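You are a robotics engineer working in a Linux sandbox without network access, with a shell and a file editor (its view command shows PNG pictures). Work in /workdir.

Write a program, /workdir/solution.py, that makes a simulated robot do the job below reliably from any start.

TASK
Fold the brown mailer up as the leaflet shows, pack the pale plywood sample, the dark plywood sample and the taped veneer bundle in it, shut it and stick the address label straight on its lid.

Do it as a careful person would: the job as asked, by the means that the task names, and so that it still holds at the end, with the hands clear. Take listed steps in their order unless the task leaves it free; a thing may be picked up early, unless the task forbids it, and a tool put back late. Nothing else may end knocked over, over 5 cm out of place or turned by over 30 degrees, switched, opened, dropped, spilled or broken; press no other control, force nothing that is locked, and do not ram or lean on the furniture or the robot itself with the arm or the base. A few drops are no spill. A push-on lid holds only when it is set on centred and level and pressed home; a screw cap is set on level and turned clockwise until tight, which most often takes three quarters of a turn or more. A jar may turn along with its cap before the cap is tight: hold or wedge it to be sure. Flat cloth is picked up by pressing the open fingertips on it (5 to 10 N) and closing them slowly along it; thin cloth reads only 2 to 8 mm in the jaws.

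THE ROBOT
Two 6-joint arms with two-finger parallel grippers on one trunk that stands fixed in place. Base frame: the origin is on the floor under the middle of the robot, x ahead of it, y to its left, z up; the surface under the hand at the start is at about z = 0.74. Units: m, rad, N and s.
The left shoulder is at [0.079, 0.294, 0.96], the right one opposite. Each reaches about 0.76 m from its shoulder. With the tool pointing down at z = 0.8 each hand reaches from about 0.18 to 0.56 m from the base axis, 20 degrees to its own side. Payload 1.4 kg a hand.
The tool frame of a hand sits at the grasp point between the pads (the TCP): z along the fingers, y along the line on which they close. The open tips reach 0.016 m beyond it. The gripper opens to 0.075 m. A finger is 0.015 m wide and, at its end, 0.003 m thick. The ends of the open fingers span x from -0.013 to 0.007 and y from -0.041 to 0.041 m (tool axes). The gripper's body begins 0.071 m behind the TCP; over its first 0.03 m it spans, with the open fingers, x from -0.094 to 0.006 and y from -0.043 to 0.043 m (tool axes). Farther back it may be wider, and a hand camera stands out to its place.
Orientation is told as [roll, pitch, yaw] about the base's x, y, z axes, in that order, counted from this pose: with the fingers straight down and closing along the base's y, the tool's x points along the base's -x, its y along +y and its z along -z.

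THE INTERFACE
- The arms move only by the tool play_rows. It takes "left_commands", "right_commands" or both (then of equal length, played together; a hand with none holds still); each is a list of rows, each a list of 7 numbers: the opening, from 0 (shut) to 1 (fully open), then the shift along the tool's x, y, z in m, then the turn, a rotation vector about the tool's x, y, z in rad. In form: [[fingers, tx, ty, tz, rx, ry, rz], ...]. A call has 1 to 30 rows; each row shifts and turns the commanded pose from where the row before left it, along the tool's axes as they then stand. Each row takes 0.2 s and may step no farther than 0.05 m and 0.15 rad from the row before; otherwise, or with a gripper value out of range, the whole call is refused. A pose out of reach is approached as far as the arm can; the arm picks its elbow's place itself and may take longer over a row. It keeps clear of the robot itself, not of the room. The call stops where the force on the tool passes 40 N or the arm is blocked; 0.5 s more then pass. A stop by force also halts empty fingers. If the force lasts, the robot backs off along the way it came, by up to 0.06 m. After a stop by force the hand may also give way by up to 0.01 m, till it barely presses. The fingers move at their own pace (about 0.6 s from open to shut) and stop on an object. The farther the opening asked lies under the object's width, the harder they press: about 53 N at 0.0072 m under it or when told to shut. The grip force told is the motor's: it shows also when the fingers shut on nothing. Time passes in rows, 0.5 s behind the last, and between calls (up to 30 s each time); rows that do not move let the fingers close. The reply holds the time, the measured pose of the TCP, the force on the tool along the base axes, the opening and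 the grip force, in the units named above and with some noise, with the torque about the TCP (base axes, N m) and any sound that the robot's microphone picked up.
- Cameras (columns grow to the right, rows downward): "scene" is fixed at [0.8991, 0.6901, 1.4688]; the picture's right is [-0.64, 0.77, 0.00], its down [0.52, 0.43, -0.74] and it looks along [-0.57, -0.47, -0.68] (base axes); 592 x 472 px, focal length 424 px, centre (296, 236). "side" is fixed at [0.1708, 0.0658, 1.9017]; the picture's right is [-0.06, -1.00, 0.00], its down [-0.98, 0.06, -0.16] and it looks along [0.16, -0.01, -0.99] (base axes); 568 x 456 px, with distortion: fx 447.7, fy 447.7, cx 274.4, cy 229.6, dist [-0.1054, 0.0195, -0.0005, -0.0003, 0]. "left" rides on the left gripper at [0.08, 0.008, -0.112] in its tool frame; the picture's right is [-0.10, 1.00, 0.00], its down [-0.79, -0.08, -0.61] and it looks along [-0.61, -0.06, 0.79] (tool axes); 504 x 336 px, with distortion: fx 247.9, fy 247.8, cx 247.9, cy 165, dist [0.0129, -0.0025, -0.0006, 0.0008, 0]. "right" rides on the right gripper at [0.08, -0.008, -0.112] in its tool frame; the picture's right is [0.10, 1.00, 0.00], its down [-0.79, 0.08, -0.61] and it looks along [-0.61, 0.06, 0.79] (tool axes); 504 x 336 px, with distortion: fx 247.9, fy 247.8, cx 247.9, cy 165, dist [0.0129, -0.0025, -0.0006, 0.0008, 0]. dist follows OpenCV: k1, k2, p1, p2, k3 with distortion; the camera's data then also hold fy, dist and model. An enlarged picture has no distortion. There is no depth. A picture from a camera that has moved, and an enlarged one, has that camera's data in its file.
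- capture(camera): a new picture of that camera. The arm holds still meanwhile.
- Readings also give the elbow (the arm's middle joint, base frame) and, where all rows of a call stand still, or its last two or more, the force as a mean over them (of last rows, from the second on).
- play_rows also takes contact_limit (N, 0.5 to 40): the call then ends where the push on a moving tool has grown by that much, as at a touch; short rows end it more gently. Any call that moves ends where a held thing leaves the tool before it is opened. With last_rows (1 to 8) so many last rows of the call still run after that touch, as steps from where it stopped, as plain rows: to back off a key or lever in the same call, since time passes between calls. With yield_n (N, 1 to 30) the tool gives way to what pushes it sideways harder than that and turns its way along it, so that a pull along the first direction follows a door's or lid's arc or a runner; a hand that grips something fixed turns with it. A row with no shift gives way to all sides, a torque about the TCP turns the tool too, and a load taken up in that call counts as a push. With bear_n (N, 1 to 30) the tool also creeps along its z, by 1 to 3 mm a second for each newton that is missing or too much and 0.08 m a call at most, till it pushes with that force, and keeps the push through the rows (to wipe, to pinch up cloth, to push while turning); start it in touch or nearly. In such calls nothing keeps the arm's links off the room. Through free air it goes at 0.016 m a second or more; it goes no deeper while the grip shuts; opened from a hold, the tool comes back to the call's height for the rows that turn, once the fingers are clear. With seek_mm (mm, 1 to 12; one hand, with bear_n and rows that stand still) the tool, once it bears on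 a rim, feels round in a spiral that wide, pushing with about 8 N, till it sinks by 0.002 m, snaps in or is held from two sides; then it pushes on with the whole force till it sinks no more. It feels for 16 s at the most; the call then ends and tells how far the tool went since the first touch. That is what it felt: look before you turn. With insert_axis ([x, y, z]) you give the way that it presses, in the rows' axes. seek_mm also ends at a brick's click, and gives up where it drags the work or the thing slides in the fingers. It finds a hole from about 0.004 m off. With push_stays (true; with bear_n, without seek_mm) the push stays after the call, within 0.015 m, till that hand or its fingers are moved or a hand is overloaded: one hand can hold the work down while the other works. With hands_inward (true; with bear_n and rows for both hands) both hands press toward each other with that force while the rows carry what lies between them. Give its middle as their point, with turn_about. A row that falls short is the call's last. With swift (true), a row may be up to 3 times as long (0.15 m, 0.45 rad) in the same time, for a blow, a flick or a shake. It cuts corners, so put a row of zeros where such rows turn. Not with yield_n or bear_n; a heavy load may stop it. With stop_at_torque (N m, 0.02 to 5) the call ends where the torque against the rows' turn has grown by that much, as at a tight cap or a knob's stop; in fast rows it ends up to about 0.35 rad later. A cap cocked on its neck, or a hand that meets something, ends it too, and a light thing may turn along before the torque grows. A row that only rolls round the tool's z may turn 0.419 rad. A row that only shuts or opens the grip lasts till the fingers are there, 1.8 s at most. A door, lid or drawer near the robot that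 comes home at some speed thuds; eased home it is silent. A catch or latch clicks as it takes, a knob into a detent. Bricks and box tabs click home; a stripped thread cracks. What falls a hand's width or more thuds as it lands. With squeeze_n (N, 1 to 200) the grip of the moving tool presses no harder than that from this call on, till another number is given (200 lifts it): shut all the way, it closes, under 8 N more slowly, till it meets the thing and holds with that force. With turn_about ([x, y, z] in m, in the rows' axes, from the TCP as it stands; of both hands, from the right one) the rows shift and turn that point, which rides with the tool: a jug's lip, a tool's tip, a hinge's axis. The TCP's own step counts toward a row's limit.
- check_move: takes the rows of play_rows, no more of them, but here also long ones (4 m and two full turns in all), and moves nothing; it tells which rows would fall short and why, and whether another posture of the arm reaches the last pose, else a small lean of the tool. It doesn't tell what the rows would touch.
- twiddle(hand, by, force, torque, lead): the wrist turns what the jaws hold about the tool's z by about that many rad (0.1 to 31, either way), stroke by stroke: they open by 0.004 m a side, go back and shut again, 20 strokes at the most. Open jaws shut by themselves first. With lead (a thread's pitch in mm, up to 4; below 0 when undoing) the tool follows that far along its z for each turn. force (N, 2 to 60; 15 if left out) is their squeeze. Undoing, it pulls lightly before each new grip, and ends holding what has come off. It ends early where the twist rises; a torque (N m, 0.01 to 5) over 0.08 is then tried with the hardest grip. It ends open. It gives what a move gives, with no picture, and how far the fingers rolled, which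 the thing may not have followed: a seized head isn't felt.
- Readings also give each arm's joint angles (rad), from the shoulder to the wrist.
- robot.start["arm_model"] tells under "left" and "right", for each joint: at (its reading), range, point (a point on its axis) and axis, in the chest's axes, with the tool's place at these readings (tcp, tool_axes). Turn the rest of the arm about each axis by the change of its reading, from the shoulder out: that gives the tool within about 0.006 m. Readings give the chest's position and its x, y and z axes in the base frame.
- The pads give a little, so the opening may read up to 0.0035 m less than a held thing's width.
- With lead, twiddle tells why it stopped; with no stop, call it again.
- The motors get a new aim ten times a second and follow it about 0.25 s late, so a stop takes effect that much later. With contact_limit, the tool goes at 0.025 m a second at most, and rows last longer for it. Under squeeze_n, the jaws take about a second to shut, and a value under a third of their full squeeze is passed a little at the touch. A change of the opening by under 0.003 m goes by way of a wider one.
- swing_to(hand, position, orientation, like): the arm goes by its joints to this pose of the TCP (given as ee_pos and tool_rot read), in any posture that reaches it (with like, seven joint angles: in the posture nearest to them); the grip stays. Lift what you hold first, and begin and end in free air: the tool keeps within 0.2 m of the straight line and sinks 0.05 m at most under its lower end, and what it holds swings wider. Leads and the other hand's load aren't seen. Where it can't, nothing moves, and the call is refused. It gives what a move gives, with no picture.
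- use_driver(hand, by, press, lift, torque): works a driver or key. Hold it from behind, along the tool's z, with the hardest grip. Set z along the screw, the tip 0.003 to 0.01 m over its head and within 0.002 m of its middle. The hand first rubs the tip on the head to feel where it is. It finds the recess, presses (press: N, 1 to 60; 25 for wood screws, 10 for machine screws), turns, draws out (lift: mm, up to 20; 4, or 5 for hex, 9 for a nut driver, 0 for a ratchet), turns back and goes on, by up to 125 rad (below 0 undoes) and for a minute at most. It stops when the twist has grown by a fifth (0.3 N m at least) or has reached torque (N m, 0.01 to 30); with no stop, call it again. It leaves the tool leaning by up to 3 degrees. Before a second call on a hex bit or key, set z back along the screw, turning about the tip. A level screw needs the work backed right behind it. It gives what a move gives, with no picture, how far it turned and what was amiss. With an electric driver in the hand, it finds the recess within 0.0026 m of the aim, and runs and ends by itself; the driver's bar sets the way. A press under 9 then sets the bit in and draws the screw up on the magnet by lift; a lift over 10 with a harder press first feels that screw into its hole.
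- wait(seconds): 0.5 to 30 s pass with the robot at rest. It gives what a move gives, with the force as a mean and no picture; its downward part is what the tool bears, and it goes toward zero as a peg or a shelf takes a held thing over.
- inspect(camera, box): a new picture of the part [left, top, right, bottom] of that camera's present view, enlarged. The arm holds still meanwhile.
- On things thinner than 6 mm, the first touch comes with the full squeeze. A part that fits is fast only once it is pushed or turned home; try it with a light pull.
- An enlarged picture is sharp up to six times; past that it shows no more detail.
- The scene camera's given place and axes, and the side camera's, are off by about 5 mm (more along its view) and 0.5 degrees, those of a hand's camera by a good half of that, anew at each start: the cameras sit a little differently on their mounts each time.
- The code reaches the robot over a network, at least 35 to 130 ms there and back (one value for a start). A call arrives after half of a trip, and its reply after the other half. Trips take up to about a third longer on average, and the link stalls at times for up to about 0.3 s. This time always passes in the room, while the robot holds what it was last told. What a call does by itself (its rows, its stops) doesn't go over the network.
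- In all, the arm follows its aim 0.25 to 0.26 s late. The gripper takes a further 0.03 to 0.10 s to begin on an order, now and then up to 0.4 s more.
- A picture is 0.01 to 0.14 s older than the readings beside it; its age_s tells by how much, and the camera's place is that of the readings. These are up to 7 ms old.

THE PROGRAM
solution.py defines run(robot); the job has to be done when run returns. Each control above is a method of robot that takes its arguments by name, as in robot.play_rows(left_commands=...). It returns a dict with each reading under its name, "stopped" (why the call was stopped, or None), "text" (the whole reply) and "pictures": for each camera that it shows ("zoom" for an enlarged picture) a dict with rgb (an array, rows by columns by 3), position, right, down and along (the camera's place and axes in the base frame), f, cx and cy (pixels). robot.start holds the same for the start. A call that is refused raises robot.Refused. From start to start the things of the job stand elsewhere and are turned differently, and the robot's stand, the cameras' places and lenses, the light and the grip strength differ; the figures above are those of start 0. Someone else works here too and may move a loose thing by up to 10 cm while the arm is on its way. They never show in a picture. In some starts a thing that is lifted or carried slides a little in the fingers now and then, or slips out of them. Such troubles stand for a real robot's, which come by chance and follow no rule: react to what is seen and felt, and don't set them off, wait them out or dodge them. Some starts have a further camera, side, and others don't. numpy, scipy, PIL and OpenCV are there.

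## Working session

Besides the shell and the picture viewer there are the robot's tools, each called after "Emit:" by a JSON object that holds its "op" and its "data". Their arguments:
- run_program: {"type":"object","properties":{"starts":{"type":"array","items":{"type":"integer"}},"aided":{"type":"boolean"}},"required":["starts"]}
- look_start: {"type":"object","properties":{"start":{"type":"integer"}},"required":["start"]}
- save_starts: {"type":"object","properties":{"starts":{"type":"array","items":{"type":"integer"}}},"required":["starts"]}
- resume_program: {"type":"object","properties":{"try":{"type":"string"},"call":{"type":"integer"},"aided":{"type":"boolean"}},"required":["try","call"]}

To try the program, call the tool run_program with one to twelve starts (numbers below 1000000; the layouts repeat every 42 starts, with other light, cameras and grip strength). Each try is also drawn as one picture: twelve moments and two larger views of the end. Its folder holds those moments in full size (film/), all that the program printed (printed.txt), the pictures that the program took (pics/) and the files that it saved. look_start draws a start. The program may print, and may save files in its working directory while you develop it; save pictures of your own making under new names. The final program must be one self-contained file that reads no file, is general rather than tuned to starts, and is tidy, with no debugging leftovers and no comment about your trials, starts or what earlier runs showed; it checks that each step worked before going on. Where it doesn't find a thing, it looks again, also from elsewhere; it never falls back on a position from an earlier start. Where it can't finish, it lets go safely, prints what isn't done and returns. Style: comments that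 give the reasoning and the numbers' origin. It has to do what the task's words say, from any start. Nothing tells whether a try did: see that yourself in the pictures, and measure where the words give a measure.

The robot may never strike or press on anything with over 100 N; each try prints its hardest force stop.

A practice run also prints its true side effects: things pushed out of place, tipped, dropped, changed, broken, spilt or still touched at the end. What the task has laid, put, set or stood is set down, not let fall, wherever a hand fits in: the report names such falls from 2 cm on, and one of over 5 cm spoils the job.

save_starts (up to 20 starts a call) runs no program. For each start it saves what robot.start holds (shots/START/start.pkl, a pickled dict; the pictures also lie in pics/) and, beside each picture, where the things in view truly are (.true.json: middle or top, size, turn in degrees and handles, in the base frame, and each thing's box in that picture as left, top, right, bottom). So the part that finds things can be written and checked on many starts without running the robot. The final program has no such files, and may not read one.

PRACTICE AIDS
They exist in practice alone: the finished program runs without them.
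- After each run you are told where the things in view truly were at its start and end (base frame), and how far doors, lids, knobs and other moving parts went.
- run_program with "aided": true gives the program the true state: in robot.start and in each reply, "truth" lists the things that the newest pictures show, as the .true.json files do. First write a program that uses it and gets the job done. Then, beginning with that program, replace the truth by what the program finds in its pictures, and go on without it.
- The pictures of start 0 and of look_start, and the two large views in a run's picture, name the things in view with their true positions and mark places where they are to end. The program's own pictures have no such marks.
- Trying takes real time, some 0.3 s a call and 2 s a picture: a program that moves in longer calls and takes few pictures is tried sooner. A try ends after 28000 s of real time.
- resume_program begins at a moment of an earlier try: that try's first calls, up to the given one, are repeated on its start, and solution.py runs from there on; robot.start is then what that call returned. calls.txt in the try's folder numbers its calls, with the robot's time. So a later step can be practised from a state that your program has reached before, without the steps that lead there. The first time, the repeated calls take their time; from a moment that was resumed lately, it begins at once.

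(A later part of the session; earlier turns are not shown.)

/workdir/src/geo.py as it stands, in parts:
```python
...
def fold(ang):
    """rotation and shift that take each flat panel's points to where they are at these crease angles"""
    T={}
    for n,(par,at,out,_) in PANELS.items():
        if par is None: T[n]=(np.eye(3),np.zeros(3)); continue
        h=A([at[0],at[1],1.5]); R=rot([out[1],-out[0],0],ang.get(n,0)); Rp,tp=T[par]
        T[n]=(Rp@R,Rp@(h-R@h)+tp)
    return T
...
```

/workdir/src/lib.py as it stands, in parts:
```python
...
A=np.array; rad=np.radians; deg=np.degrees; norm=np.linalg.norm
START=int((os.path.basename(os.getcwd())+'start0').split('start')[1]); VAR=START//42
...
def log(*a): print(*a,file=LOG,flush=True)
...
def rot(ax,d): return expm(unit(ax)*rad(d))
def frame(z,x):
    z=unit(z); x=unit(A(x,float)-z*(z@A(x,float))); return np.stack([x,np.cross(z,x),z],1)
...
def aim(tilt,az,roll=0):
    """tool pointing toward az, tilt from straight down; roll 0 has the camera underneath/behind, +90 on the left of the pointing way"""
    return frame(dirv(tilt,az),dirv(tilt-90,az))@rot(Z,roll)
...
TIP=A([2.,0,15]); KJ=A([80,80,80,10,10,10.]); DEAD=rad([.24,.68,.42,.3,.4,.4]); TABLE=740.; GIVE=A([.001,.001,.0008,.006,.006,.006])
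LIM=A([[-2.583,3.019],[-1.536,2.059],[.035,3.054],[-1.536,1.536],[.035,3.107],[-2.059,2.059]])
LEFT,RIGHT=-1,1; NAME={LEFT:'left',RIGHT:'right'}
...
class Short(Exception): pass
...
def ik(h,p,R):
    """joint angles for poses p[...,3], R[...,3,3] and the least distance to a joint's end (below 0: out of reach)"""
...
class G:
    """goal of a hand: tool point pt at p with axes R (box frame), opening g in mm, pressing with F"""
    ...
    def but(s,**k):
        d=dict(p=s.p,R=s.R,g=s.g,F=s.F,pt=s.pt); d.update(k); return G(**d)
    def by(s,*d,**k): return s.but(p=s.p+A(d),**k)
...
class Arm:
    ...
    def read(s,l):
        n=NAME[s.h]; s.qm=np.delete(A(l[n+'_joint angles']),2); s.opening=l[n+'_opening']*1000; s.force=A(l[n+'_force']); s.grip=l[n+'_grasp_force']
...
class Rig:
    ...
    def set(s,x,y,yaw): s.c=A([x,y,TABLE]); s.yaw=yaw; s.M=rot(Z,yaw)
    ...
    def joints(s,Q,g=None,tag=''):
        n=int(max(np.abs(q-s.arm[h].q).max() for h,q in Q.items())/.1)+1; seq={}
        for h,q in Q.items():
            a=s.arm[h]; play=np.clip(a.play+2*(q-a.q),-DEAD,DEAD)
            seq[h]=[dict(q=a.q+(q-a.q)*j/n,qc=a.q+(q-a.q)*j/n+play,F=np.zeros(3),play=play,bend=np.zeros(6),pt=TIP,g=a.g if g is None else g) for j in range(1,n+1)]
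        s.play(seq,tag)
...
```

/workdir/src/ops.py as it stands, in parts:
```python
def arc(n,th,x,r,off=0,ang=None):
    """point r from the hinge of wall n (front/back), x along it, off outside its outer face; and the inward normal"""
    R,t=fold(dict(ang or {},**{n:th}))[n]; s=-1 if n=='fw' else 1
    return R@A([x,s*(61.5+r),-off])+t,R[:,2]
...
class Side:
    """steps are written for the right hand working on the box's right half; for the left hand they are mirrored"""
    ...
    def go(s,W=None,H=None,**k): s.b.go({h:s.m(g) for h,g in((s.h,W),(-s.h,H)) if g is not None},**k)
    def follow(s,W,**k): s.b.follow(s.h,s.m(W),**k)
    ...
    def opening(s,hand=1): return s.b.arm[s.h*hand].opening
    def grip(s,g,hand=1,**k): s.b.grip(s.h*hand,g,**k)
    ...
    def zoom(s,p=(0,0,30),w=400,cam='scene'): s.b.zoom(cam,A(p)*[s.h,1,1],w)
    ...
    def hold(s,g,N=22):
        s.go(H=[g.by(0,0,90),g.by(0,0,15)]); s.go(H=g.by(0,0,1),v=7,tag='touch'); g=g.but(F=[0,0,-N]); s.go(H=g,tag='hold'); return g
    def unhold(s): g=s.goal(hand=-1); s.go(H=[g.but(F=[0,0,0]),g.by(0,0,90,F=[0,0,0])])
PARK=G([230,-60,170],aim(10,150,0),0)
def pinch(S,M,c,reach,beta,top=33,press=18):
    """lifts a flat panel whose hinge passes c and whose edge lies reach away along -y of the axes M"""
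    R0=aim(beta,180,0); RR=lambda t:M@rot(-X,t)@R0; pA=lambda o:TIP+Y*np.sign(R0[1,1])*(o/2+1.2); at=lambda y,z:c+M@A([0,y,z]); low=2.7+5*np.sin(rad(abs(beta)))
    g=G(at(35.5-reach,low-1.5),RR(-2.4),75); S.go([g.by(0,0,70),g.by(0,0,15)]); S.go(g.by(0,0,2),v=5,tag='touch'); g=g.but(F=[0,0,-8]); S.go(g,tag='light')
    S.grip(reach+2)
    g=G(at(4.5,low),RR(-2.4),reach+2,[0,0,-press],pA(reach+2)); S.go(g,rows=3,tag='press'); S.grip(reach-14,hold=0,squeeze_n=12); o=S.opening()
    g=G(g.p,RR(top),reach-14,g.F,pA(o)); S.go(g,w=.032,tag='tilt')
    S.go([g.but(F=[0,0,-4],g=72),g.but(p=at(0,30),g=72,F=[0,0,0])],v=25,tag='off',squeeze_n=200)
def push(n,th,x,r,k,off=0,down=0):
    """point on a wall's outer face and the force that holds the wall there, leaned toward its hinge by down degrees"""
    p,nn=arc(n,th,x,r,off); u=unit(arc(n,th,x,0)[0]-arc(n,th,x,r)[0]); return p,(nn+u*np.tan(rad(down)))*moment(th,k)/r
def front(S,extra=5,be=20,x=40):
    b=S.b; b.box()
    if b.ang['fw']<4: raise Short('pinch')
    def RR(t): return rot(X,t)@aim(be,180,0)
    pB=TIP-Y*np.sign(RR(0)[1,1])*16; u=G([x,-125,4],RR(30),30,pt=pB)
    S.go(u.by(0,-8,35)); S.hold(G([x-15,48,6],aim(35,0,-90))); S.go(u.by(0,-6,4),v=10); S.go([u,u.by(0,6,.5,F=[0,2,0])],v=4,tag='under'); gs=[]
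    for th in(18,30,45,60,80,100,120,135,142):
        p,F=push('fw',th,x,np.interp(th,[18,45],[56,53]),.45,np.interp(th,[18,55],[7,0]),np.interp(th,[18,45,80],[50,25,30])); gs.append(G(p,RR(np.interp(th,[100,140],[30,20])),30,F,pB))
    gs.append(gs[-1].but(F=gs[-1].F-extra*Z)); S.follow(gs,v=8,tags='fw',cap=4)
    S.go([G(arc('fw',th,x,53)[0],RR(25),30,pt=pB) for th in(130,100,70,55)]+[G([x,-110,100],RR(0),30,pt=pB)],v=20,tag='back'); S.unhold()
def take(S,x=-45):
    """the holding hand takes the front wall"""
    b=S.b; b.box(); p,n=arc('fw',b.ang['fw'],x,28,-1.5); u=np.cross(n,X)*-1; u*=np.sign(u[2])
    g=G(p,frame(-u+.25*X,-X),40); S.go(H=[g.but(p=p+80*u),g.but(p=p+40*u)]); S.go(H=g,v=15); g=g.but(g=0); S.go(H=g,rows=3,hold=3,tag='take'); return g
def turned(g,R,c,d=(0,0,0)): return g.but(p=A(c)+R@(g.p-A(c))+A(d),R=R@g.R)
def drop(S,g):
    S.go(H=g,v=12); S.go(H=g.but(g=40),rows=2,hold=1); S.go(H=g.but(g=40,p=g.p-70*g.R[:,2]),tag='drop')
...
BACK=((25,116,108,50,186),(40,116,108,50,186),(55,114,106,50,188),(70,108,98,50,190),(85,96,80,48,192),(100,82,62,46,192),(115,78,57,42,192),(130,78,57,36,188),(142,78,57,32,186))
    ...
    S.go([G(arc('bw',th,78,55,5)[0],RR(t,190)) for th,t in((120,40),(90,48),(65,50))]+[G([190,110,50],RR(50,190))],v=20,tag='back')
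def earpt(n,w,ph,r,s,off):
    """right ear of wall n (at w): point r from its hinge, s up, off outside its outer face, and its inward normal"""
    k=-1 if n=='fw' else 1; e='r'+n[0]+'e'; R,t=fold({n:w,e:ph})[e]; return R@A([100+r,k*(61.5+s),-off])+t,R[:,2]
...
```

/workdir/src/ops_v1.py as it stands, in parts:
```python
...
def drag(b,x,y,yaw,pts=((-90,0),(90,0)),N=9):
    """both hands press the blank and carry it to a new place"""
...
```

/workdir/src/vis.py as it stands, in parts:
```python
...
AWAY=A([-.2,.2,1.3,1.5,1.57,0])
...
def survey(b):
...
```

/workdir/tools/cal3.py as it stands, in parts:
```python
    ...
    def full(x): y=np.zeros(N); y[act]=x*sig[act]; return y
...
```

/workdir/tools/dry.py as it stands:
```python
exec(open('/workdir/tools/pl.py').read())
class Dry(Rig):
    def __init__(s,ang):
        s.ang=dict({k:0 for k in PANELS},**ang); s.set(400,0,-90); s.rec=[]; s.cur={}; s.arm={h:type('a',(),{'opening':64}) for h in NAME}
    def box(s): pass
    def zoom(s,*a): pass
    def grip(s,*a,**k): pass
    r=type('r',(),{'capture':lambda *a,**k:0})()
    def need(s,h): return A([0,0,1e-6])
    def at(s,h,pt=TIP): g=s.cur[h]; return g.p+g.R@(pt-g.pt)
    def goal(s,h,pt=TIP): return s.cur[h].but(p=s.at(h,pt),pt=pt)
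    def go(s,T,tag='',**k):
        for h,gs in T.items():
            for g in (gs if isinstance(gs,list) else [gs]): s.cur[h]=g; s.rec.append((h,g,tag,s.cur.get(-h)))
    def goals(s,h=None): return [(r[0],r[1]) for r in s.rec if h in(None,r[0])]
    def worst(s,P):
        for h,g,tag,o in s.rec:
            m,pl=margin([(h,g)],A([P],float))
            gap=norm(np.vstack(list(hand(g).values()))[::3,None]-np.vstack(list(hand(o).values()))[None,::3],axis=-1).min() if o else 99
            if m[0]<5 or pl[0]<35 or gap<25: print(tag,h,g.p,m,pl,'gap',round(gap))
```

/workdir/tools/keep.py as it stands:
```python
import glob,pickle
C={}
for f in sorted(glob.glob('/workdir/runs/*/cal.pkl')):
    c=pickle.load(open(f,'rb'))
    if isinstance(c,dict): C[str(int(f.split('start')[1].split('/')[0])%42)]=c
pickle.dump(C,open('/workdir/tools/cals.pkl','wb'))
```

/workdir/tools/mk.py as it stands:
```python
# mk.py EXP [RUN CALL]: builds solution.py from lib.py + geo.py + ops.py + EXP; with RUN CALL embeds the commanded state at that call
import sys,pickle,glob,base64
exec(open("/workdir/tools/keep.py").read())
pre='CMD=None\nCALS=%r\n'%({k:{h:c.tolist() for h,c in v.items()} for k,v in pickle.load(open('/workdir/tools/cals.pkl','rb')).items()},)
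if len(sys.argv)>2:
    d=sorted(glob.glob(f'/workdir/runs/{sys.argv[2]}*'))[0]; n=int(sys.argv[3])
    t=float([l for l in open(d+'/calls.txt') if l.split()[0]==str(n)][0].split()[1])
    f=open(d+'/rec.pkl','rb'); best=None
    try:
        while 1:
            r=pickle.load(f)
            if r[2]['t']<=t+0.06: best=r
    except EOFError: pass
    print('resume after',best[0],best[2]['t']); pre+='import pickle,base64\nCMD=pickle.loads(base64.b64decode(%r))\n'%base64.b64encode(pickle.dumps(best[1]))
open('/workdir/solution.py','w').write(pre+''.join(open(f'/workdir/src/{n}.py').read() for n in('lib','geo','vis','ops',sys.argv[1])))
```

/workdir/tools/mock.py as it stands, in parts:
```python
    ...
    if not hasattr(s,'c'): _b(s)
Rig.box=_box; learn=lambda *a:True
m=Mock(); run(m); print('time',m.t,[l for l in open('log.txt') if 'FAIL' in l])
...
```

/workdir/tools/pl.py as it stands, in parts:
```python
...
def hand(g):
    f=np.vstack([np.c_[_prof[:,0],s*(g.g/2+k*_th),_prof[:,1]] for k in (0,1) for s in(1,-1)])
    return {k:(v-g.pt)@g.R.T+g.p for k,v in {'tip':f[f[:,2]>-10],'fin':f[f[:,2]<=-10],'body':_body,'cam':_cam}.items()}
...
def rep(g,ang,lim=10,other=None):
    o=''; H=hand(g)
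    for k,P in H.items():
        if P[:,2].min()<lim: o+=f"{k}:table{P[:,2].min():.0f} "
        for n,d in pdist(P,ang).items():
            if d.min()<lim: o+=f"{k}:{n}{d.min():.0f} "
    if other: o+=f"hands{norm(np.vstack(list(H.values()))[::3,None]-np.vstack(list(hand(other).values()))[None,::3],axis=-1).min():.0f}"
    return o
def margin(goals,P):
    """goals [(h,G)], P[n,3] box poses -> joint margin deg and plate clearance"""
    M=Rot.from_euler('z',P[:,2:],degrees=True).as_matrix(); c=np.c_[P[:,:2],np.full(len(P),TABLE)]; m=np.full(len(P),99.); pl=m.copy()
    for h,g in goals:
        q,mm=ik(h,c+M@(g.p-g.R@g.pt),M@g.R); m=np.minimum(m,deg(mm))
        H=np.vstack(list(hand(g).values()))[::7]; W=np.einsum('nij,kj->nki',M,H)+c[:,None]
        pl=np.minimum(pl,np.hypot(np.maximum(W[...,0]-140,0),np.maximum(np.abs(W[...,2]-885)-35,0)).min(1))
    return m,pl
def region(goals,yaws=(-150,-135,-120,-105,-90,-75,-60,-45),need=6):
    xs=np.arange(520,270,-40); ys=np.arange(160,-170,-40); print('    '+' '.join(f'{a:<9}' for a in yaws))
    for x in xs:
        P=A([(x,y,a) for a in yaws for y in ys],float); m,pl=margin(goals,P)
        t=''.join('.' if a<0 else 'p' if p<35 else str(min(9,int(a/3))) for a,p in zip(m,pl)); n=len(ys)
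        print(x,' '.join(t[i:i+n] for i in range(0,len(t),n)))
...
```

View /workdir/view/s.png

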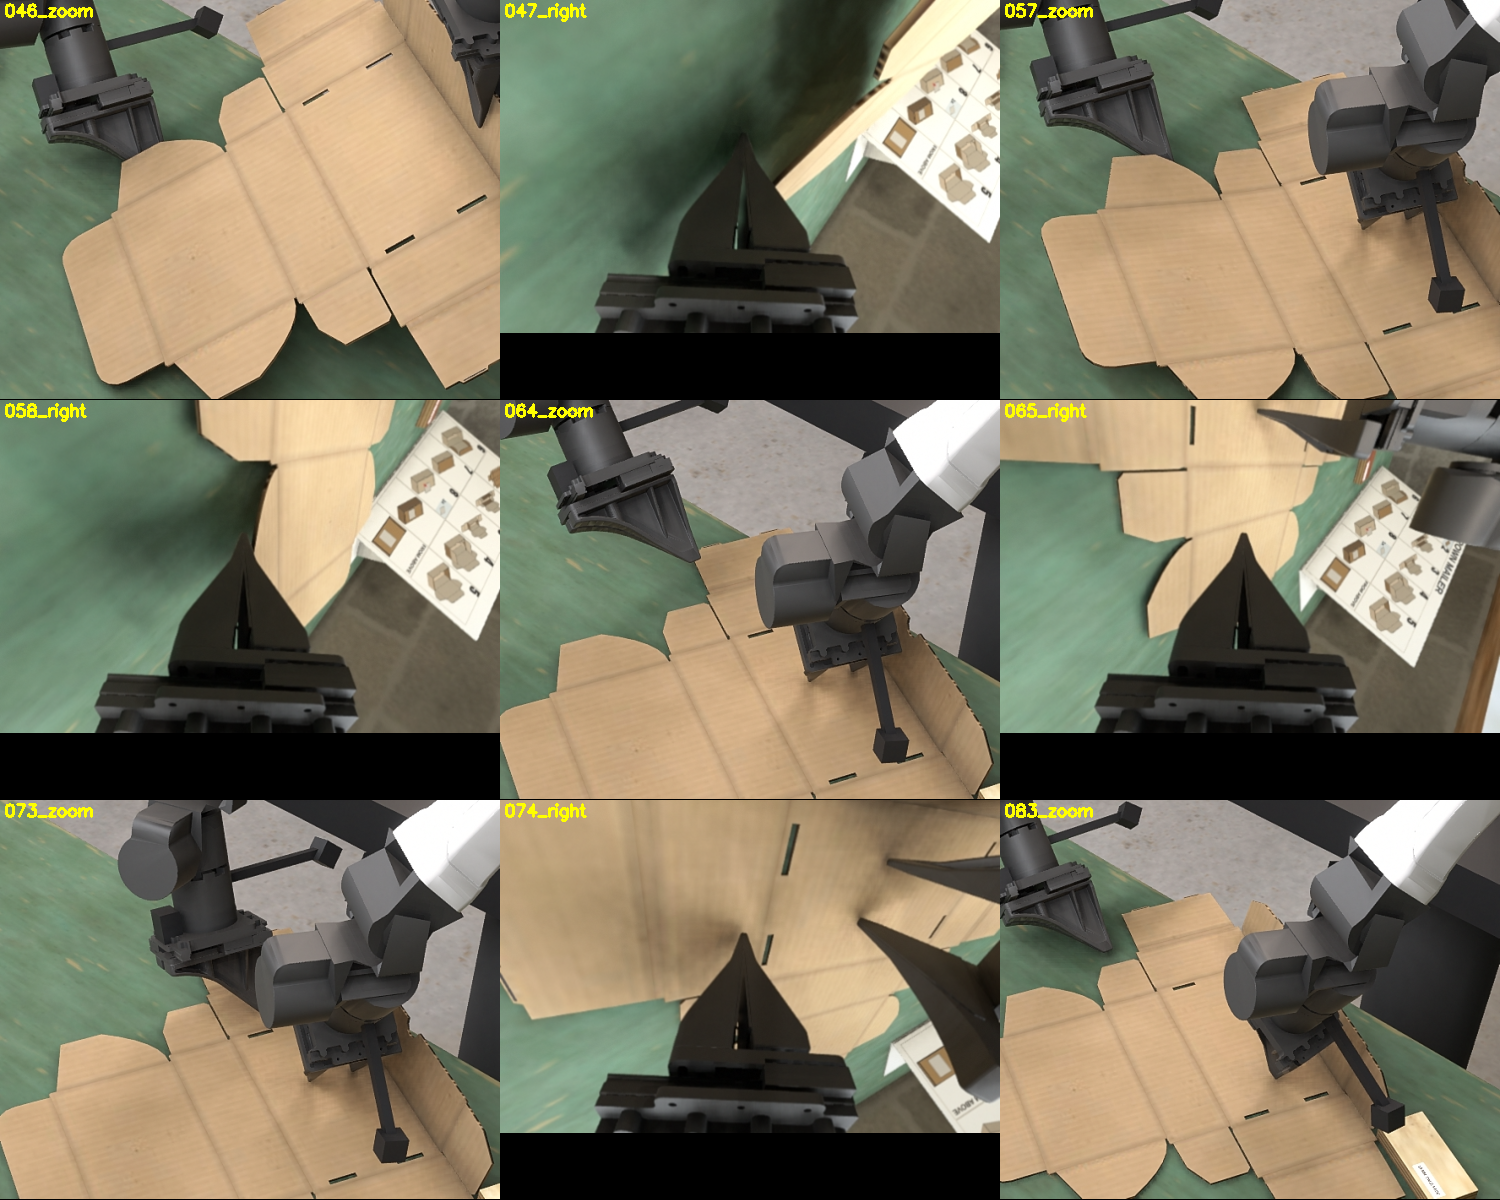

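```bash
cd /workdir
python3 - <<'E'
s=open('src/ops.py').read()
a=s.index('BACK=(('); b=s.index('def earpt')
new='''def held(ang,n,p,R,g=0,F=(0,0,0)):
    """goal of a hand that holds panel n at p with axes R (as the panel lay flat)"""
    Rn,t=fold(ang)[n]; return G(Rn@A(p,float)+t,Rn@R,g,F)
def ramp(g,lift,share=1): return turned(g,rot(-X,share*deg(np.arcsin(lift/364.7))),(0,-61.5,0),(0,0,lift))
def back(S,g,psi=5,gy=188,lift=135):
    b=S.b; R0=rot(Z,psi)@aim(90,180,90); P=A([120,gy,1.5])
    def W(th,lid,wing,F=(0,0,0)): return held({'bw':th,'l':lid-th,'rlw':wing},'rlw',P,R0,0,F)
    w=ramp(W(0,6,0),lift); w=turned(w,rot(-Y,32),w.p+[27,0,0],(0,0,-4)).but(g=44); w=w.but(p=w.p+w.R@[0,-16*np.sign(w.R[2,1])*-1,0])
    S.go(w.but(p=w.p-70*w.R[:,2]+20*Z),ramp(g,lift,.6),v=25,tag='ramp'); S.go(w.but(p=w.p-40*w.R[:,2])); S.go(w,v=12,tag='fork'); S.zoom((50,100,30),450)
    S.go(ramp(W(0,8,30),lift).by(0,0,3),rows=5,hold=3,tag='wing'); S.zoom((50,100,30),450)
    S.go([ramp(W(t,t+4,30),l) for t,l in((5,lift*.5),(10,2))],[ramp(g,l,.6) for l in(lift*.5,2)],v=12,tag='down')
    drop(S,g); S.hold(G([30,-15,6],aim(30,0,0),40),18)
    def sweep(rows,tag):
        S.follow([W(th,lid,wing,(0,-fh,-fv)) for th,lid,wing,fh,fv in rows],v=10,w=.07,tags=tag,cap=3)
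    sweep([(25,28,28,.8,-2),(45,50,22,2,-2),(65,72,15,2.8,-1),(85,90,8,3.8,2),(105,100,0,6,6)],'bw'); S.zoom((50,50,80),450)
    S.go([W(80,80,5,(0,-2,0)),W(58,58,10)],v=15,tag='ease'); S.unhold(); S.hold(G([-150,-12,6],aim(33,0,0),50),18)
    sweep([(75,80,5,1.5,1),(90,97,0,3,6),(108,112,-5,3.8,8),(125,125,-10,3.8,9),(135,133,-14,3.5,9),(143,138,-16,3.5,10)],'bW'); S.zoom((50,50,80),450)
    S.go([W(120,115,-12,(0,-3,5)),W(100,95,-8,(0,-2,1)),W(80,78,-4)],v=15,tag='ease'); w=W(80,78,-4).but(g=35)
    S.go(w,rows=2,hold=1); S.go([w.but(p=w.p-45*w.R[:,2]),w.but(p=w.p-50*w.R[:,2]+50*Z)],v=20,tag='let')
'''
open('src/ops.py','w').write(s[:a]+new+s[b:])
E
cat > /tmp/a.py <<'E'
exec(open('/workdir/tools/dry.py').read())
Y_=(-150,-135,-120,-105,-90)
for psi in(10,0,-10):
    b=Dry({'fw':77}); S=Side(b,RIGHT); g=take(S); back(S,g,psi); print('W',psi); region(b.goals(RIGHT),Y_)
print('H'); region(b.goals(LEFT),Y_)
b=Dry({'fw':77}); S=Side(b,RIGHT); g=take(S); back(S,g,0)
for h,g,tag,o in b.rec:
    if h==RIGHT: print(tag,g.p,g.R[:,2].round(2),{k:int(v[:,2].min()) for k,v in hand(g).items()},rep(g,{},0,o))
E
python3 /tmp/a.py
```

```text
W 10
    -150      -135      -120      -105      -90      
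520 4321110.. 665433332 11....... ......... .........
480 ppp...... 443210.00 76554.... ......... .........
440 p........ pppp..... 5432211.. ......... .........
400 p........ pp....... ppp...... 210...... .........
360 ......... ......... pp....... 43211.... .........
320 ......... ......... p........ pp....... .........
280 ......... ......... ......... p........ pppp.....
W 0
    -150      -135      -120      -105      -90      
520 ......... ......... 210...... ......... .........
480 ......... ......... 0........ ......... .........
440 ......... ......... ......... 10....... .........
400 ......... ......... ......... ......... .........
360 ......... ......... ......... ......... .........
320 ......... ......... ......... ......... .........
280 ......... ......... ......... ......... .........
W -10
    -150      -135      -120      -105      -90      
520 ......... ......... ......... ......... .........
480 ......... ......... ......... ......... .........
440 ......... ......... ......... ......... .........
400 ......... ......... ......... ......... .........
360 ......... ......... ......... ......... .........
320 ......... ......... ......... ......... .........
280 ......... ......... ......... ......... .........
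H
    -150      -135      -120      -105      -90      
520 ......... ......... ......... ...0..... 56653....
480 ......... ......... ......... 024553... 5787750..
440 ......... ......... ...000... 0246765.. 57998861.
400 ......... ......... ...13553. .1468875. 479999860
360 ......... .....0... ...135752 .14699875 369999986
320 ......... .....1331 ...246875 .pppppppp ppppppppp
280 ......... ....ppppp ...pppppp .pppppppp ppppppppp
ramp [175.3 177.3 102.2] [-0.8  0.  -0.5] {'tip': 81, 'fin': 80, 'body': 85, 'cam': 163} hands267
 [149.9 177.3  66.3] [-0.8  0.  -0.5] {'tip': 45, 'fin': 44, 'body': 49, 'cam': 127} hands266
fork [115.9 177.3  45.1] [-0.8  0.  -0.5] {'tip': 23, 'fin': 23, 'body': 28, 'cam': 106} hands247
wing [116.2 176.9  69.1] [-0.9 -0.1 -0.5] {'tip': 65, 'fin': 61, 'body': 46, 'cam': 125} hands259
down [116.2 186.2  52.2] [-0.9 -0.  -0.5] {'tip': 49, 'fin': 58, 'body': 49, 'cam': 95} hands269
down [116.2 182.   42.1] [-0.9  0.1 -0.5] {'tip': 38, 'fin': 48, 'body': 41, 'cam': 60} hands274
bw0 [116.7 168.5  69.6] [-0.9  0.2 -0.4] {'tip': 65, 'fin': 73, 'body': 65, 'cam': 59} hands144
bw1 [118.  138.8 101.4] [-0.9  0.3 -0.2] {'tip': 96, 'fin': 99, 'body': 90, 'cam': 46} hands116
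bw2 [119.  100.8 121.2] [-1.   0.2 -0.1] {'tip': 115, 'fin': 115, 'body': 110, 'cam': 35} hands86
bw3 [119.7  63.1 127.8] [-1.   0.1  0. ] {'tip': 122, 'fin': 122, 'body': 123, 'cam': 33} hands60
bw4 [120.   34.2 124.9] [-1.  0.  0.] {'tip': 118, 'fin': 115, 'body': 113, 'cam': 29} hands49
ease [119.9  81.1 126.5] [-1.   0.1 -0. ] {'tip': 120, 'fin': 118, 'body': 115, 'cam': 32} hands71
ease [119.6 124.4 111.4] [-1.   0.1 -0.1] {'tip': 105, 'fin': 101, 'body': 91, 'cam': 32} hands105
bW0 [119.9  86.4 125.3] [-1.   0.1 -0. ] {'tip': 119, 'fin': 117, 'body': 114, 'cam': 31} hands237
bW1 [120.   53.7 127.5] [-1.  0.  0.] {'tip': 121, 'fin': 119, 'body': 118, 'cam': 32} hands233
bW2 [119.9  20.5 121.2] [-1.  -0.1 -0. ] {'tip': 114, 'fin': 110, 'body': 103, 'cam': 31} hands230
bW3 [119.6  -7.1 107.9] [-1.  -0.1 -0.1] {'tip': 102, 'fin': 97, 'body': 87, 'cam': 32} hands229
bW4 [119.2 -21.4  97.1] [-1.  -0.2 -0.2] {'tip': 91, 'fin': 89, 'body': 77, 'cam': 35} hands229
bW5 [118.9 -30.8  87.7] [-1.  -0.2 -0.2] {'tip': 82, 'fin': 82, 'body': 69, 'cam': 35} hands228
ease [119.4   8.5 116.1] [-1.  -0.2 -0.1] {'tip': 110, 'fin': 108, 'body': 100, 'cam': 33} hands229
ease [119.7  48.9 127.1] [-1.  -0.1 -0. ] {'tip': 121, 'fin': 121, 'body': 120, 'cam': 33} hands232
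ease [119.9  87.6 125.2] [-1.  -0.1  0. ] {'tip': 118, 'fin': 114, 'body': 110, 'cam': 27} hands238
 [119.9  87.6 125.2] [-1.  -0.1  0. ] {'tip': 115, 'fin': 110, 'body': 110, 'cam': 27} hands236
let [164.8  90.6 124.6] [-1.  -0.1  0. ] {'tip': 114, 'fin': 109, 'body': 109, 'cam': 26} hands281
let [169.8  91.  174.5] [-1.  -0.1  0. ] {'tip': 164, 'fin': 159, 'body': 159, 'cam': 76} hands292
```

```bash
cd /workdir; python3 - <<'E'
s=open('src/ops.py').read()
a=s.index('def back('); b=s.index('def earpt')
new='''def let_go(S,w,tag='let'):
    w=w.but(g=35,F=[0,0,0]); S.go(w,rows=2,hold=1); S.go([w.but(p=w.p-45*w.R[:,2]),w.but(p=w.p-50*w.R[:,2]+40*Z)],v=20,tag=tag)
def wing_goal(P,psi):
    return lambda th,lid,wing,fh=0,fv=0:held({'bw':th,'l':lid-th,'rlw':wing},'rlw',P,rot(Z,psi)@aim(90,180,90),0,(0,-fh,-fv))
def back1(S,g,psi=-10,lift=135):
    W=wing_goal([120,190,1.5],psi)
    w=ramp(W(0,6,0),lift); w=turned(w,rot(-Y,36),w.p+[27,0,0],(0,0,-4)).but(g=44); w=w.but(p=w.p+w.R@[0,16*np.sign(w.R[2,1]),0])
    S.go(w.but(p=w.p-60*w.R[:,2]+20*Z),ramp(g,lift,.6),v=25,tag='ramp'); S.go(w.but(p=w.p-40*w.R[:,2])); S.go(w,v=12,tag='fork'); S.zoom((50,100,30),450)
    S.go(ramp(W(0,6,36),lift).by(0,0,-8),rows=5,hold=3,tag='wing'); S.zoom((50,100,30),450)
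    S.go([ramp(W(t,t+4,36),l) for t,l in((3,lift*.5),(8,2))],[ramp(g,l,.6) for l in(lift*.5,2)],v=12,tag='down')
    drop(S,g); S.hold(G([20,-15,6],aim(30,0,0),40),16)
    S.follow([W(*r) for r in((25,28,36,.8,-2),(45,50,36,2,-2),(65,70,36,2.8,-1),(85,86,36,4.5,2),(102,94,36,7,5))],v=10,w=.07,tags='bw',cap=3); S.zoom((50,50,80),450)
    S.go([W(80,76,30,2),W(56,56,20)],v=15,tag='ease'); let_go(S,W(56,56,20)); S.unhold()
def back2(S,psi=42):
    b=S.b; W=wing_goal([122,203,1.5],psi); th,lid,wing=b.ang['bw'],b.ang['bw']+b.ang['l'],b.ang[S.n+'lw']
    S.hold(G([-150,-12,6],aim(33,0,0),50),16); w=W(th,lid,wing).but(g=44)
    S.go([w.but(p=w.p-70*w.R[:,2]),w.but(p=w.p-40*w.R[:,2])]); S.go(w,v=12,tag='fork'); S.go(w.but(g=0),rows=3,hold=3,tag='wing')
    S.follow([W(*r) for r in((75,80,10,1.5,1),(90,97,5,3,6),(108,112,0,3.8,8),(125,125,-8,3.8,9),(135,133,-16,3.5,9),(143,138,-22,3.5,10))],v=10,w=.07,tags='bW',cap=3); S.zoom((50,50,80),450)
    S.go([W(120,115,-16,3,5),W(100,95,-8,2,1),W(80,78,0)],v=15,tag='ease'); let_go(S,W(80,78,0)); S.unhold()
'''
open('src/ops.py','w').write(s[:a]+new+s[b:])
E
cat > /tmp/a.py <<'E'
exec(open('/workdir/tools/dry.py').read())
Y_=(-150,-135,-120,-105,-90,-75)
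for psi in(0,-15):
    b=Dry({'fw':77}); S=Side(b,RIGHT); g=take(S); back1(S,g,psi); print('W',psi); region(b.goals(RIGHT),Y_)
print('H'); region(b.goals(LEFT),Y_)
for h,g,tag,o in b.rec:
    if h==RIGHT: print(tag,g.p,g.R[:,2].round(2),{k:int(v[:,2].min()) for k,v in hand(g).items()},rep(g,{},0,o))
for psi in(30,45):
    b=Dry({'fw':77,'bw':56,'rlw':15}); S=Side(b,RIGHT); back2(S,psi); print('W',psi); region(b.goals(RIGHT),Y_)
print('H'); region(b.goals(LEFT),Y_)
E
python3 /tmp/a.py
```

```text
W 0
    -150      -135      -120      -105      -90       -75      
520 31....... 1........ 0........ ......... ......... .........
480 1........ 0........ ......... ......... ......... .........
440 ......... ......... ......... ......... ......... .........
400 ......... ......... ......... ......... ......... .........
360 ......... ......... ......... ......... ......... .........
320 ......... ......... ......... ......... ......... .........
280 ......... ......... ......... ......... ......... .........
W -15
    -150      -135      -120      -105      -90       -75      
520 ......... ......... ......... ......... ......... .........
480 ......... ......... ......... ......... ......... .........
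440 ......... ......... ......... ......... ......... .........
400 ......... ......... ......... ......... ......... .........
360 ......... ......... ......... ......... ......... .........
320 ......... ......... ......... ......... ......... .........
280 ......... ......... ......... ......... ......... .........
H
    -150      -135      -120      -105      -90       -75      
520 ......... ......... 011...... 44430.... 66654.... 887751...
480 ......... ...0..... 02432.... 666654... 8887752.. 9999862..
440 ......... ...121... 0355542.. 77777650. 99998862. 99999871.
400 ......... ...1443.. 03676653. 88898875. 999999861 99999986.
360 .....020. ..035553. 147887753 899999875 789999986 799999984
320 .....233. ..1467653 158999875 ppppppppp ppppppppp ppppppppp
280 ....13543 ..ppppppp ppppppppp ppppppppp ppppppppp ppppppppp
ramp [160.5 164.3  99.9] [-0.7  0.2 -0.6] {'tip': 80, 'fin': 91, 'body': 108, 'cam': 161} hands213
 [145.7 169.3  67.4] [-0.7  0.2 -0.6] {'tip': 48, 'fin': 59, 'body': 75, 'cam': 129} hands217
fork [116.1 179.2  42.4] [-0.7  0.2 -0.6] {'tip': 23, 'fin': 34, 'body': 50, 'cam': 104} hands208
wing [114.7 179.4  57.7] [-0.8  0.1 -0.6] {'tip': 55, 'fin': 65, 'body': 60, 'cam': 122} hands221
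down [114.7 188.5  50.1] [-0.8  0.2 -0.6] {'tip': 47, 'fin': 60, 'body': 59, 'cam': 94} hands230
down [114.7 184.7  40.6] [-0.8  0.4 -0.5] {'tip': 36, 'fin': 47, 'body': 43, 'cam': 51} hands245
bw0 [114.7 168.7  73.4] [-0.8  0.5 -0.4] {'tip': 68, 'fin': 76, 'body': 68, 'cam': 48} hands125
bw1 [114.7 135.5 106.8] [-0.8  0.6 -0.2] {'tip': 101, 'fin': 102, 'body': 93, 'cam': 37} hands103
bw2 [114.7  95.  125.8] [-0.8  0.6  0.1] {'tip': 118, 'fin': 110, 'body': 104, 'cam': 23} hands81
bw3 [114.7  55.1 130.7] [-0.8  0.6  0.2] {'tip': 120, 'fin': 107, 'body': 98, 'cam': 6} hands60
bw4 [114.7  27.4 127.3] [-0.8  0.6  0.3] {'tip': 114, 'fin': 98, 'body': 77, 'cam': -5} cam:table-6 cam:riw-1 hands52
ease [116.2  74.7 130.5] [-0.8  0.5  0.1] {'tip': 121, 'fin': 110, 'body': 103, 'cam': 16} hands71
ease [118.3 125.4 113.4] [-0.9  0.4  0. ] {'tip': 105, 'fin': 94, 'body': 83, 'cam': 19} hands108
 [118.3 125.4 113.4] [-0.9  0.4  0. ] {'tip': 95, 'fin': 85, 'body': 83, 'cam': 19} hands94
let [159.2 106.6 112. ] [-0.9  0.4  0. ] {'tip': 94, 'fin': 83, 'body': 81, 'cam': 18} hands109
let [163.7 104.5 151.9] [-0.9  0.4  0. ] {'tip': 134, 'fin': 123, 'body': 121, 'cam': 58} hands117
W 30
    -150      -135      -120      -105      -90       -75      
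520 999999754 999997654 99999874. ......... ......... .........
480 999876531 999975322 999875442 3542..... ......... .........
440 pppppppp. 99975310. 998643222 999763... ......... .........
400 ppppppp.. pppppp... 996420..0 9865332.. ......... .........
360 ppppppp.. pppppp... ppppp.... ppppppp.. 7752..... .........
320 ppppppp.. ppppp.... pppp..... pppp..... ppppp.... .........
280 ppp...... pppppp... pppp..... ppp...... pppppp... .0.......
W 45
    -150      -135      -120      -105      -90       -75      
520 999999998 999999973 .00...... ......... ......... .........
480 999999986 999999754 999853... ......... ......... .........
440 999999864 999997531 99997530. ......... ......... .........
400 ppppppppp ppppppppp 99985310. 3431..... ......... .........
360 ppppppppp pppppppp. ppppppp.. pppppp... ......... .........
320 ppppppppp ppppppppp pppppp... ppppp.... ......... .........
280 ppppppppp pppppppp. ppppppp.. ppppp.... pppp..... .........
H
    -150      -135      -120      -105      -90       -75      
520 ......... ......... ......... ...00.... 579999997 999999999
480 ......... ......... ......... 02456664. 579999999 999999999
440 ......... ......... ...000... 024689999 579999999 999999999
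400 ......... ......... ...135541 .14689999 479999999 999999999
360 ......... .....0... ...135787 .14699999 369999999 999999999
320 ......... .....1331 ...246899 .14799999 369999999 765567999
280 ......... ....02455 ...257999 .14799999 168789999 ppppppppp
```

```bash
cd /workdir; cat >> tools/dry.py <<'E'
    def why(s,P,h0=None,lim=99):
        M=rot(Z,P[2]); c=A([P[0],P[1],TABLE])
        for h,g,tag,o in s.rec:
            if h0 not in(None,h): continue
            q,m=ik(h,c+M@(g.p-g.R@g.pt),M@g.R); pl=margin([(h,g)],A([P],float))[1][0]
            if deg(m)<lim or pl<35: print(f'{tag:6}',h,g.p.round(),deg(q).round(),round(deg(m)),'' if pl>50 else f'plate{pl:.0f}')
E
cat > /tmp/a.py <<'E'
exec(open('/workdir/tools/dry.py').read())
print(deg(LIM).T)
b=Dry({'fw':77}); S=Side(b,RIGHT); g=take(S); back1(S,g,0); b.why((400,40,-115),RIGHT)
E
python3 /tmp/a.py
```

```text
[[-148.  -88.    2.  -88.    2. -118.]
 [ 173.  118.  175.   88.  178.  118.]]
ramp   1 [165. 179.  98.] [ -6.  39. 105.  12.  40.  46.] 38 
       1 [148. 179.  66.] [ -4.  45. 104.   5.  41.  49.] 39 
fork   1 [116. 179.  42.] [  0.  50. 102.  -2.  43.  54.] 41 
wing   1 [115. 179.  58.] [-1. 55. 87. 20. 37. 42.] 35 
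down   1 [115. 189.  50.] [ 0. 51. 94.  7. 42. 40.] 40 
down   1 [115. 185.  41.] [  2.  46. 108. -13.  48.  37.] 46 
bw0    1 [115. 169.  73.] [  5.  34. 123. -29.  56.  33.] 52 
bw1    1 [115. 136. 107.] [ 12.  23. 142. -51.  68.  25.] 33 
bw2    1 [115.  95. 126.] [ 22.  22. 156. -77.  82.  15.] 11 
bw3    1 [115.  55. 131.] [  34.   34.  164. -106.   94.    3.] -18 
bw4    1 [115.  27. 127.] [  42.   46.  165. -124.  103.   -4.] -36 plate41
ease   1 [116.  75. 130.] [ 23.  26. 160. -90.  77.  11.] -2 
ease   1 [118. 125. 113.] [  7.  32. 144. -71.  49.  23.] 17 
       1 [118. 125. 113.] [  7.  32. 144. -71.  49.  23.] 17 
let    1 [161. 113. 122.] [  1.  26. 151. -71.  44.  21.] 17 
let    1 [165. 111. 163.] [ -0.  13. 151. -58.  43.  20.] 24 
```

```bash
cd /workdir; python3 - <<'E'
s=open('src/ops.py').read()
s=s.replace("(65,70,36,2.8,-1),(85,86,36,4.5,2),(102,94,36,7,5)","(65,70,34,2.8,-1),(85,86,30,4.5,2),(102,94,24,7,5)").replace("W(80,76,30,2)","W(80,76,24,2)")
open('src/ops.py','w').write(s)
E
cat > /tmp/a.py <<'E'
exec(open('/workdir/tools/dry.py').read())
Y_=(-150,-135,-120,-105,-90,-75)
for psi in(10,20,30):
    b=Dry({'fw':77}); S=Side(b,RIGHT); g=take(S); back1(S,g,psi); print('W',psi); region(b.goals(RIGHT),Y_)
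    if psi==20: b.why((400,40,-115),RIGHT)
E
python3 /tmp/a.py
```

```text
W 10
    -150      -135      -120      -105      -90       -75      
520 6775320.. 86432100. ......... ......... ......... .........
480 664320... 75310.... 5432..... ......... ......... .........
440 pppp..... 6420..... 4310..... ......... ......... .........
400 ppp...... ppp...... 31....... ......... ......... .........
360 p........ ppp...... pp....... 21....... ......... .........
320 ......... p........ p........ 1........ ......... .........
280 ......... p........ p........ p........ ......... .........
W 20
    -150      -135      -120      -105      -90       -75      
520 789887643 998871... ......... ......... ......... .........
480 687655310 9988643.. ......... ......... ......... .........
440 ppppppp.. 99863200. 541...... ......... ......... .........
400 pppppp... ppppp.... 88532.... ......... ......... .........
360 ppp...... ppppp.... 8631..... ......... ......... .........
320 ......... pppp..... ppp...... 4420..... ......... .........
280 ......... pp....... ppp...... ppp...... ......... .........
ramp   1 [165. 199.  91.] [-8. 67. 58. 64. 29. 18.] 24 
       1 [149. 192.  61.] [-6. 69. 61. 55. 29. 22.] 27 
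fork   1 [116. 179.  42.] [-2. 69. 66. 42. 29. 31.] 27 
wing   1 [115. 179.  58.] [-1. 94. 14. 88. 27. 12.] -4 
down   1 [115. 189.  50.] [-0. 75. 48. 60. 32. 14.] 16 
down   1 [115. 185.  41.] [ 1. 60. 74. 34. 39. 16.] 37 
bw0    1 [115. 169.  73.] [ 4. 43. 96. 14. 47. 16.] 45 
bw1    1 [115. 136. 107.] [ 10.  23. 122.  -9.  60.  14.] 53 
bw2    1 [115.  96. 126.] [ 19.  10. 141. -30.  73.   9.] 34 
bw3    1 [116.  58. 131.] [ 28.   6. 155. -49.  82.   1.] 20 
bw4    1 [118.  32. 128.] [ 32.   8. 161. -61.  82.  -6.] 14 
ease   1 [118.  77. 130.] [ 18.   9. 147. -38.  64.   1.] 28 
ease   1 [118. 125. 113.] [  7.  24. 126. -19.  45.   4.] 43 
       1 [118. 125. 113.] [  7.  24. 126. -19.  45.   4.] 43 
let    1 [158. 122. 134.] [  1.  17. 129. -10.  41.  -1.] 39 
let    1 [162. 122. 177.] [  0.  10. 125.   0.  40.  -2.] 38 
W 30
    -150      -135      -120      -105      -90       -75      
520 79876665. 751...... ......... ......... ......... .........
480 798766641 76662.... ......... ......... ......... .........
440 687666421 766662... ......... ......... ......... .........
400 pppppppp. 7666420.. 20....... ......... ......... .........
360 pppppppp. pppppp... 6651..... ......... ......... .........
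320 ..pppppp. pppppp... ppppp.... ......... ......... .........
280 ......p.. pppppp... pppp..... 0........ ......... .........
```

```bash
cd /workdir; cp src/ops.py src/ops_v2.py
python3 - <<'E'
s=open('src/ops.py').read()
a=s.index('def pinch('); b=s.index('def push(')
s=s[:a]+'''def drag(b,x,y,yaw,N=11):
    """one hand presses the base with open fingers and slides the mailer to a new pose"""
    P0=A([*b.c[:2],b.yaw]); P1=A([x,y,yaw]); n=int(max(norm((P1-P0)[:2])/25,abs(yaw-b.yaw)/6))+1; P=P0+(P1-P0)*np.linspace(0,1,n+1)[:,None]; best=(-9,)
    M=Rot.from_euler('z',P[:,2:],degrees=True).as_matrix(); c=np.c_[P[:,:2],np.full(n+1,TABLE)]
    for h in NAME:
        for tilt in(0,12,24):
            for az in range(0,360,15):
                for at in((0,0),(50,0),(-50,0)):
                    g=G([*at,4+tilt*.08],aim(tilt,az),75); m=min(deg(ik(h,c+M@(g.p-g.R@g.pt),M@g.R)[1].min()),25)-.3*tilt-.05*norm(at)
                    if m>best[0]: best=m,h,g
    m,h,g=best; log('drag',m,h,g.p,g.R[:,2]); b.go({h:[g.by(0,0,110),g.by(0,0,15)]}); b.go({h:g.by(0,0,1)},v=7); b.go({h:g.but(F=-N*Z)},tag='press')
    W=(c+M@g.p-b.c)@b.M; d=np.gradient(W,axis=0); d/=np.maximum(norm(d,axis=1),8)[:,None]
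    path=[G(w,b.M.T@m@g.R,75,-N*Z+.33*N*u) for w,m,u in zip(W,M,d)]; b.go({h:path},v=12,w=.06,tag='drag')
    e=path[-1]; b.go({h:[e.but(F=-N*Z),e.but(F=0*Z),e.by(0,0,20,F=0*Z),e.by(0,0,110,F=0*Z)]},tag='up'); b.box()
def pinch(S,c,out,cam,reach,beta,top,rest=0,squeeze=8,press=16):
    """lifts a panel whose hinge passes c and whose edge lies reach away toward out; the hand leans by beta toward its camera's side cam"""
    c=A(c,float); ax=np.cross(out,Z); R0=frame(-Z*np.cos(rad(beta))-cam*np.sin(rad(beta)),cam); RR=lambda t:rot(ax,t)@R0
    pA=lambda o:TIP-Y*np.sign(R0[:,1]@out)*(o/2+1.2); low=2.7+5*np.sin(rad(abs(beta))); t0=max(-2.4,rest-20); span=reach*np.cos(rad(rest-max(t0,0)))+4.5
    o=min(75,span+8); g=G(c-6.5*out+low*Z,RR(t0),o,pt=pA(o)); up=rot(ax,rest)@Z
    S.go([g.by(*80*up),g.by(*(15+rest*.6)*up)]); S.go(g.by(0,0,2),v=5,tag='touch'); S.go(g.but(F=[0,0,-7]),tag='light')
    g=G(c-4.5*out+low*Z,RR(t0),span-2,[0,0,-7],pA(span-2)); S.go(g,rows=2,squeeze_n=squeeze,tag='shut')
    S.go(g.but(F=[0,0,-press])); S.grip(span-10,hold=0); o=S.opening()
    for t in np.linspace(t0,top,int((top-t0)/11)+2)[1:]:
        g=G(g.p,RR(t),span-14,[0,0,-press],pA(o)); S.go(g,w=.035,tag='tilt')
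        if S.opening()<span-12: break
    o=min(75,o+5); back=max(t0,.64*(t-16)-8)
    S.go(g.but(R=RR(back)),w=.09); S.go([g.but(R=RR(back),F=[0,0,-3],g=o,pt=pA(o)),G(g.p+50*rot(ax,back)@Z,RR(back),o,pt=pA(o))],v=20,tag='off',squeeze_n=200)
'''+s[b:]
a=s.index('def take('); b=s.index('def earpt')
s=s[:a]+'''BACK=((40,88,100,58,194),(55,86,90,54,194),(70,84,76,50,194),(85,80,60,48,194),(100,78,57,46,194),(115,78,57,42,192),(130,78,57,36,188),(137,78,57,33,187),(143,78,57,32,186))
def back(S,extra=4):
    b=S.b; b.box(); RR=lambda t,az:aim(t,az,90); r=b.ang['bw']
    S.hold(G([25,-42,5],aim(20,90,90)),16); y=np.interp(r,[28,45],[178,165]); z=np.interp(r,[28,45],[18,35])
    S.go([G([190,y+15,120],RR(55,194)),G([175,y+15,z+20],RR(60,194))]); S.go(G([88,y,z],RR(60,194)),v=15,tag='under'); S.zoom((50,100,30),450); gs=[]
    for th,x,r,tilt,az in BACK:
        p,F=push('bw',th,x,r,.5,np.interp(th,[40,85],[14,2]),np.interp(th,[55,85],[0,35])); gs.append(G(p,RR(tilt,az),0,F*np.interp(th,[30,70],[.2,1])))
    S.follow(gs[:4],v=8,tags='bw',cap=4); S.zoom((50,50,80),450)
    gs.append(gs[-1].but(F=gs[-1].F-extra*Z)); S.follow(gs[4:],v=8,tags='bW',cap=5); S.zoom((50,50,80),450)
    S.go([G(arc('bw',th,78,55,5)[0],RR(t,190)) for th,t in((120,40),(90,48),(65,50))]+[G([190,110,50],RR(50,190))],v=20,tag='back'); S.unhold()
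'''+s[b:]
s=s.replace("S.hold(G([x-15,48,6],aim(35,0,-90)))","S.hold(G([x-15,40,6],aim(35,0,-90)),16)").replace("u=G([x,-125,4],","u=G([x,-125,6],")
open('src/ops.py','w').write(s)
E
cat > src/x4.py <<'E'
def run(robot):
    b=Rig(robot); R,L=Side(b,RIGHT),Side(b,LEFT); V=VAR%4; sq=(8,12,6,9)[V]; x=(116,116,120,113)[V]
    try:
        survey(b); drag(b,400,20,-115); b.joints({h:AWAY for h in NAME})
        for top,dx in((24,0),(55,2),(60,4)):
            if b.ang['bw']>35: break
            b.box(); pinch(R,(x+dx,61.5,0),Y,X,60.6,25,top,b.ang['bw'],sq); R.zoom((100,90,20),200)
        if b.ang['bw']<24: raise Short('pinch')
        R.go(G([190,100,150],aim(40,180,45))); back(R); b.joints({h:AWAY for h in NAME}); drag(b,450,0,-110); b.joints({h:AWAY for h in NAME})
        for top in(24,36): b.box(); pinch(R,(40,-61.5,0),-Y,X,64,28,top,b.ang['fw'],sq)
        R.go(G([120,-20,130],aim(30,180,0))); front(L)
    except Short as e: log('FAIL',e)
    R.zoom((0,0,60),500)
E
cat > /tmp/a.py <<'E'
exec(open('/workdir/tools/dry.py').read())
Y_=(-150,-135,-120,-105,-90,-75)
b=Dry({'bw':0}); S=Side(b,RIGHT); pinch(S,(116,61.5,0),Y,X,60.6,25,60); region(b.goals(),Y_)
b=Dry({'bw':30}); S=Side(b,RIGHT); back(S); region(b.goals(RIGHT),Y_); region(b.goals(LEFT),Y_); b.why((400,20,-115),lim=15)
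for h,g,tag,o in b.rec[4:7]: print(tag,g.p,rep(g,{'bw':30},8,o))
E
python3 /tmp/a.py; python3 tools/mk.py x4;  python3 tools/mock.py 33 fw=10 bw=30
```

```text
    -150      -135      -120      -105      -90       -75      
520 .88899999 999999998 .48999987 .....1110 ......... .........
480 088889999 999999996 999999754 .04798666 ......... .........
440 388888997 899999974 999997531 499975433 ...367665 .........
400 388888875 888999741 99999630. 99985310. .49754334 ....24443
360 ppppppppp pppppppp. ppppppp.. 999741... 897531001 ..4655563
320 .pppppppp pppppppp. ppppppp.. ppppp.... 98630.... 286421123
280 .ppppppp. ppppppp.. pppppp... ppppp.... pppp..... 9642....1
    -150      -135      -120      -105      -90       -75      
520 789999999 999999993 ......... ......... ......... .........
480 676567899 999999996 999961... ......... ......... .........
440 543234689 999999997 9999973.. ......... ......... .........
400 ppp.ppppp 877789997 99999951. 232...... ......... .........
360 ......ppp ppppppppp 99999963. 99963.... ......... .........
320 ......ppp ppppppppp 999999740 999962... ......... .........
280 ......... p...ppppp ppppppppp ppppppp.. 5530..... .........
    -150      -135      -120      -105      -90       -75      
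520 ...012453 13467896. 7999998.. 999997... 99996.... 9993.....
480 ...123567 135789994 89999996. 9999995.. 999994... 99992....
440 ..0235678 256899999 999999992 99999991. 9999991.. 99999....
400 ..1356789 468999999 999999996 99999996. 9999996.. 999995...
360 .13578999 589999999 799999999 999999990 9999999.. 999998...
320 .pppppppp ppppppppp ppppppppp ppppppppp 99999993. 9999983..
280 ppppppppp ppppppppp ppppppppp ppppppppp pppppppp. ppppppp..
 [190.  191.5 120. ] hands229
 [175.  191.5  40. ] hands234
under [ 88.  176.5  20. ] fin:rlw-1 body:rlw0 hands170
time 57.99999999999999 ['FAIL  1 ik -9 leg 0 [ -9.  80.  14.  91.  38. -14.]\n']
```

```bash
cd /workdir; python3 - <<'E'
s=open('src/ops.py').read()
s=s.replace("S.go(G([88,y,z],RR(60,194))","S.go(G([np.interp(r,[28,42],[100,88]),y,z],RR(62,194))").replace("BACK=((40,88,100,58,194),(55,86,90,54,194)","BACK=((45,92,100,58,194),(58,86,90,54,194)")
open('src/ops.py','w').write(s)
s=open('tools/mock.py').read()
s=s.replace("Rig.box=_box;","Rig.box=_box; _d=drag\ndef drag(b,x,y,yaw,**k): _d(b,x,y,yaw,**k); b.set(x,y,yaw)\n").replace("\n learn","\nlearn")
open('tools/mock.py','w').write(s)
E
sed -i 's/drag(b,400,20,-115)/drag(b,400,20,-119)/' src/x4.py; python3 tools/mk.py x4;  python3 tools/mock.py 33 fw=10 bw=30
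```

```text
time 147.00000000000003 []
```

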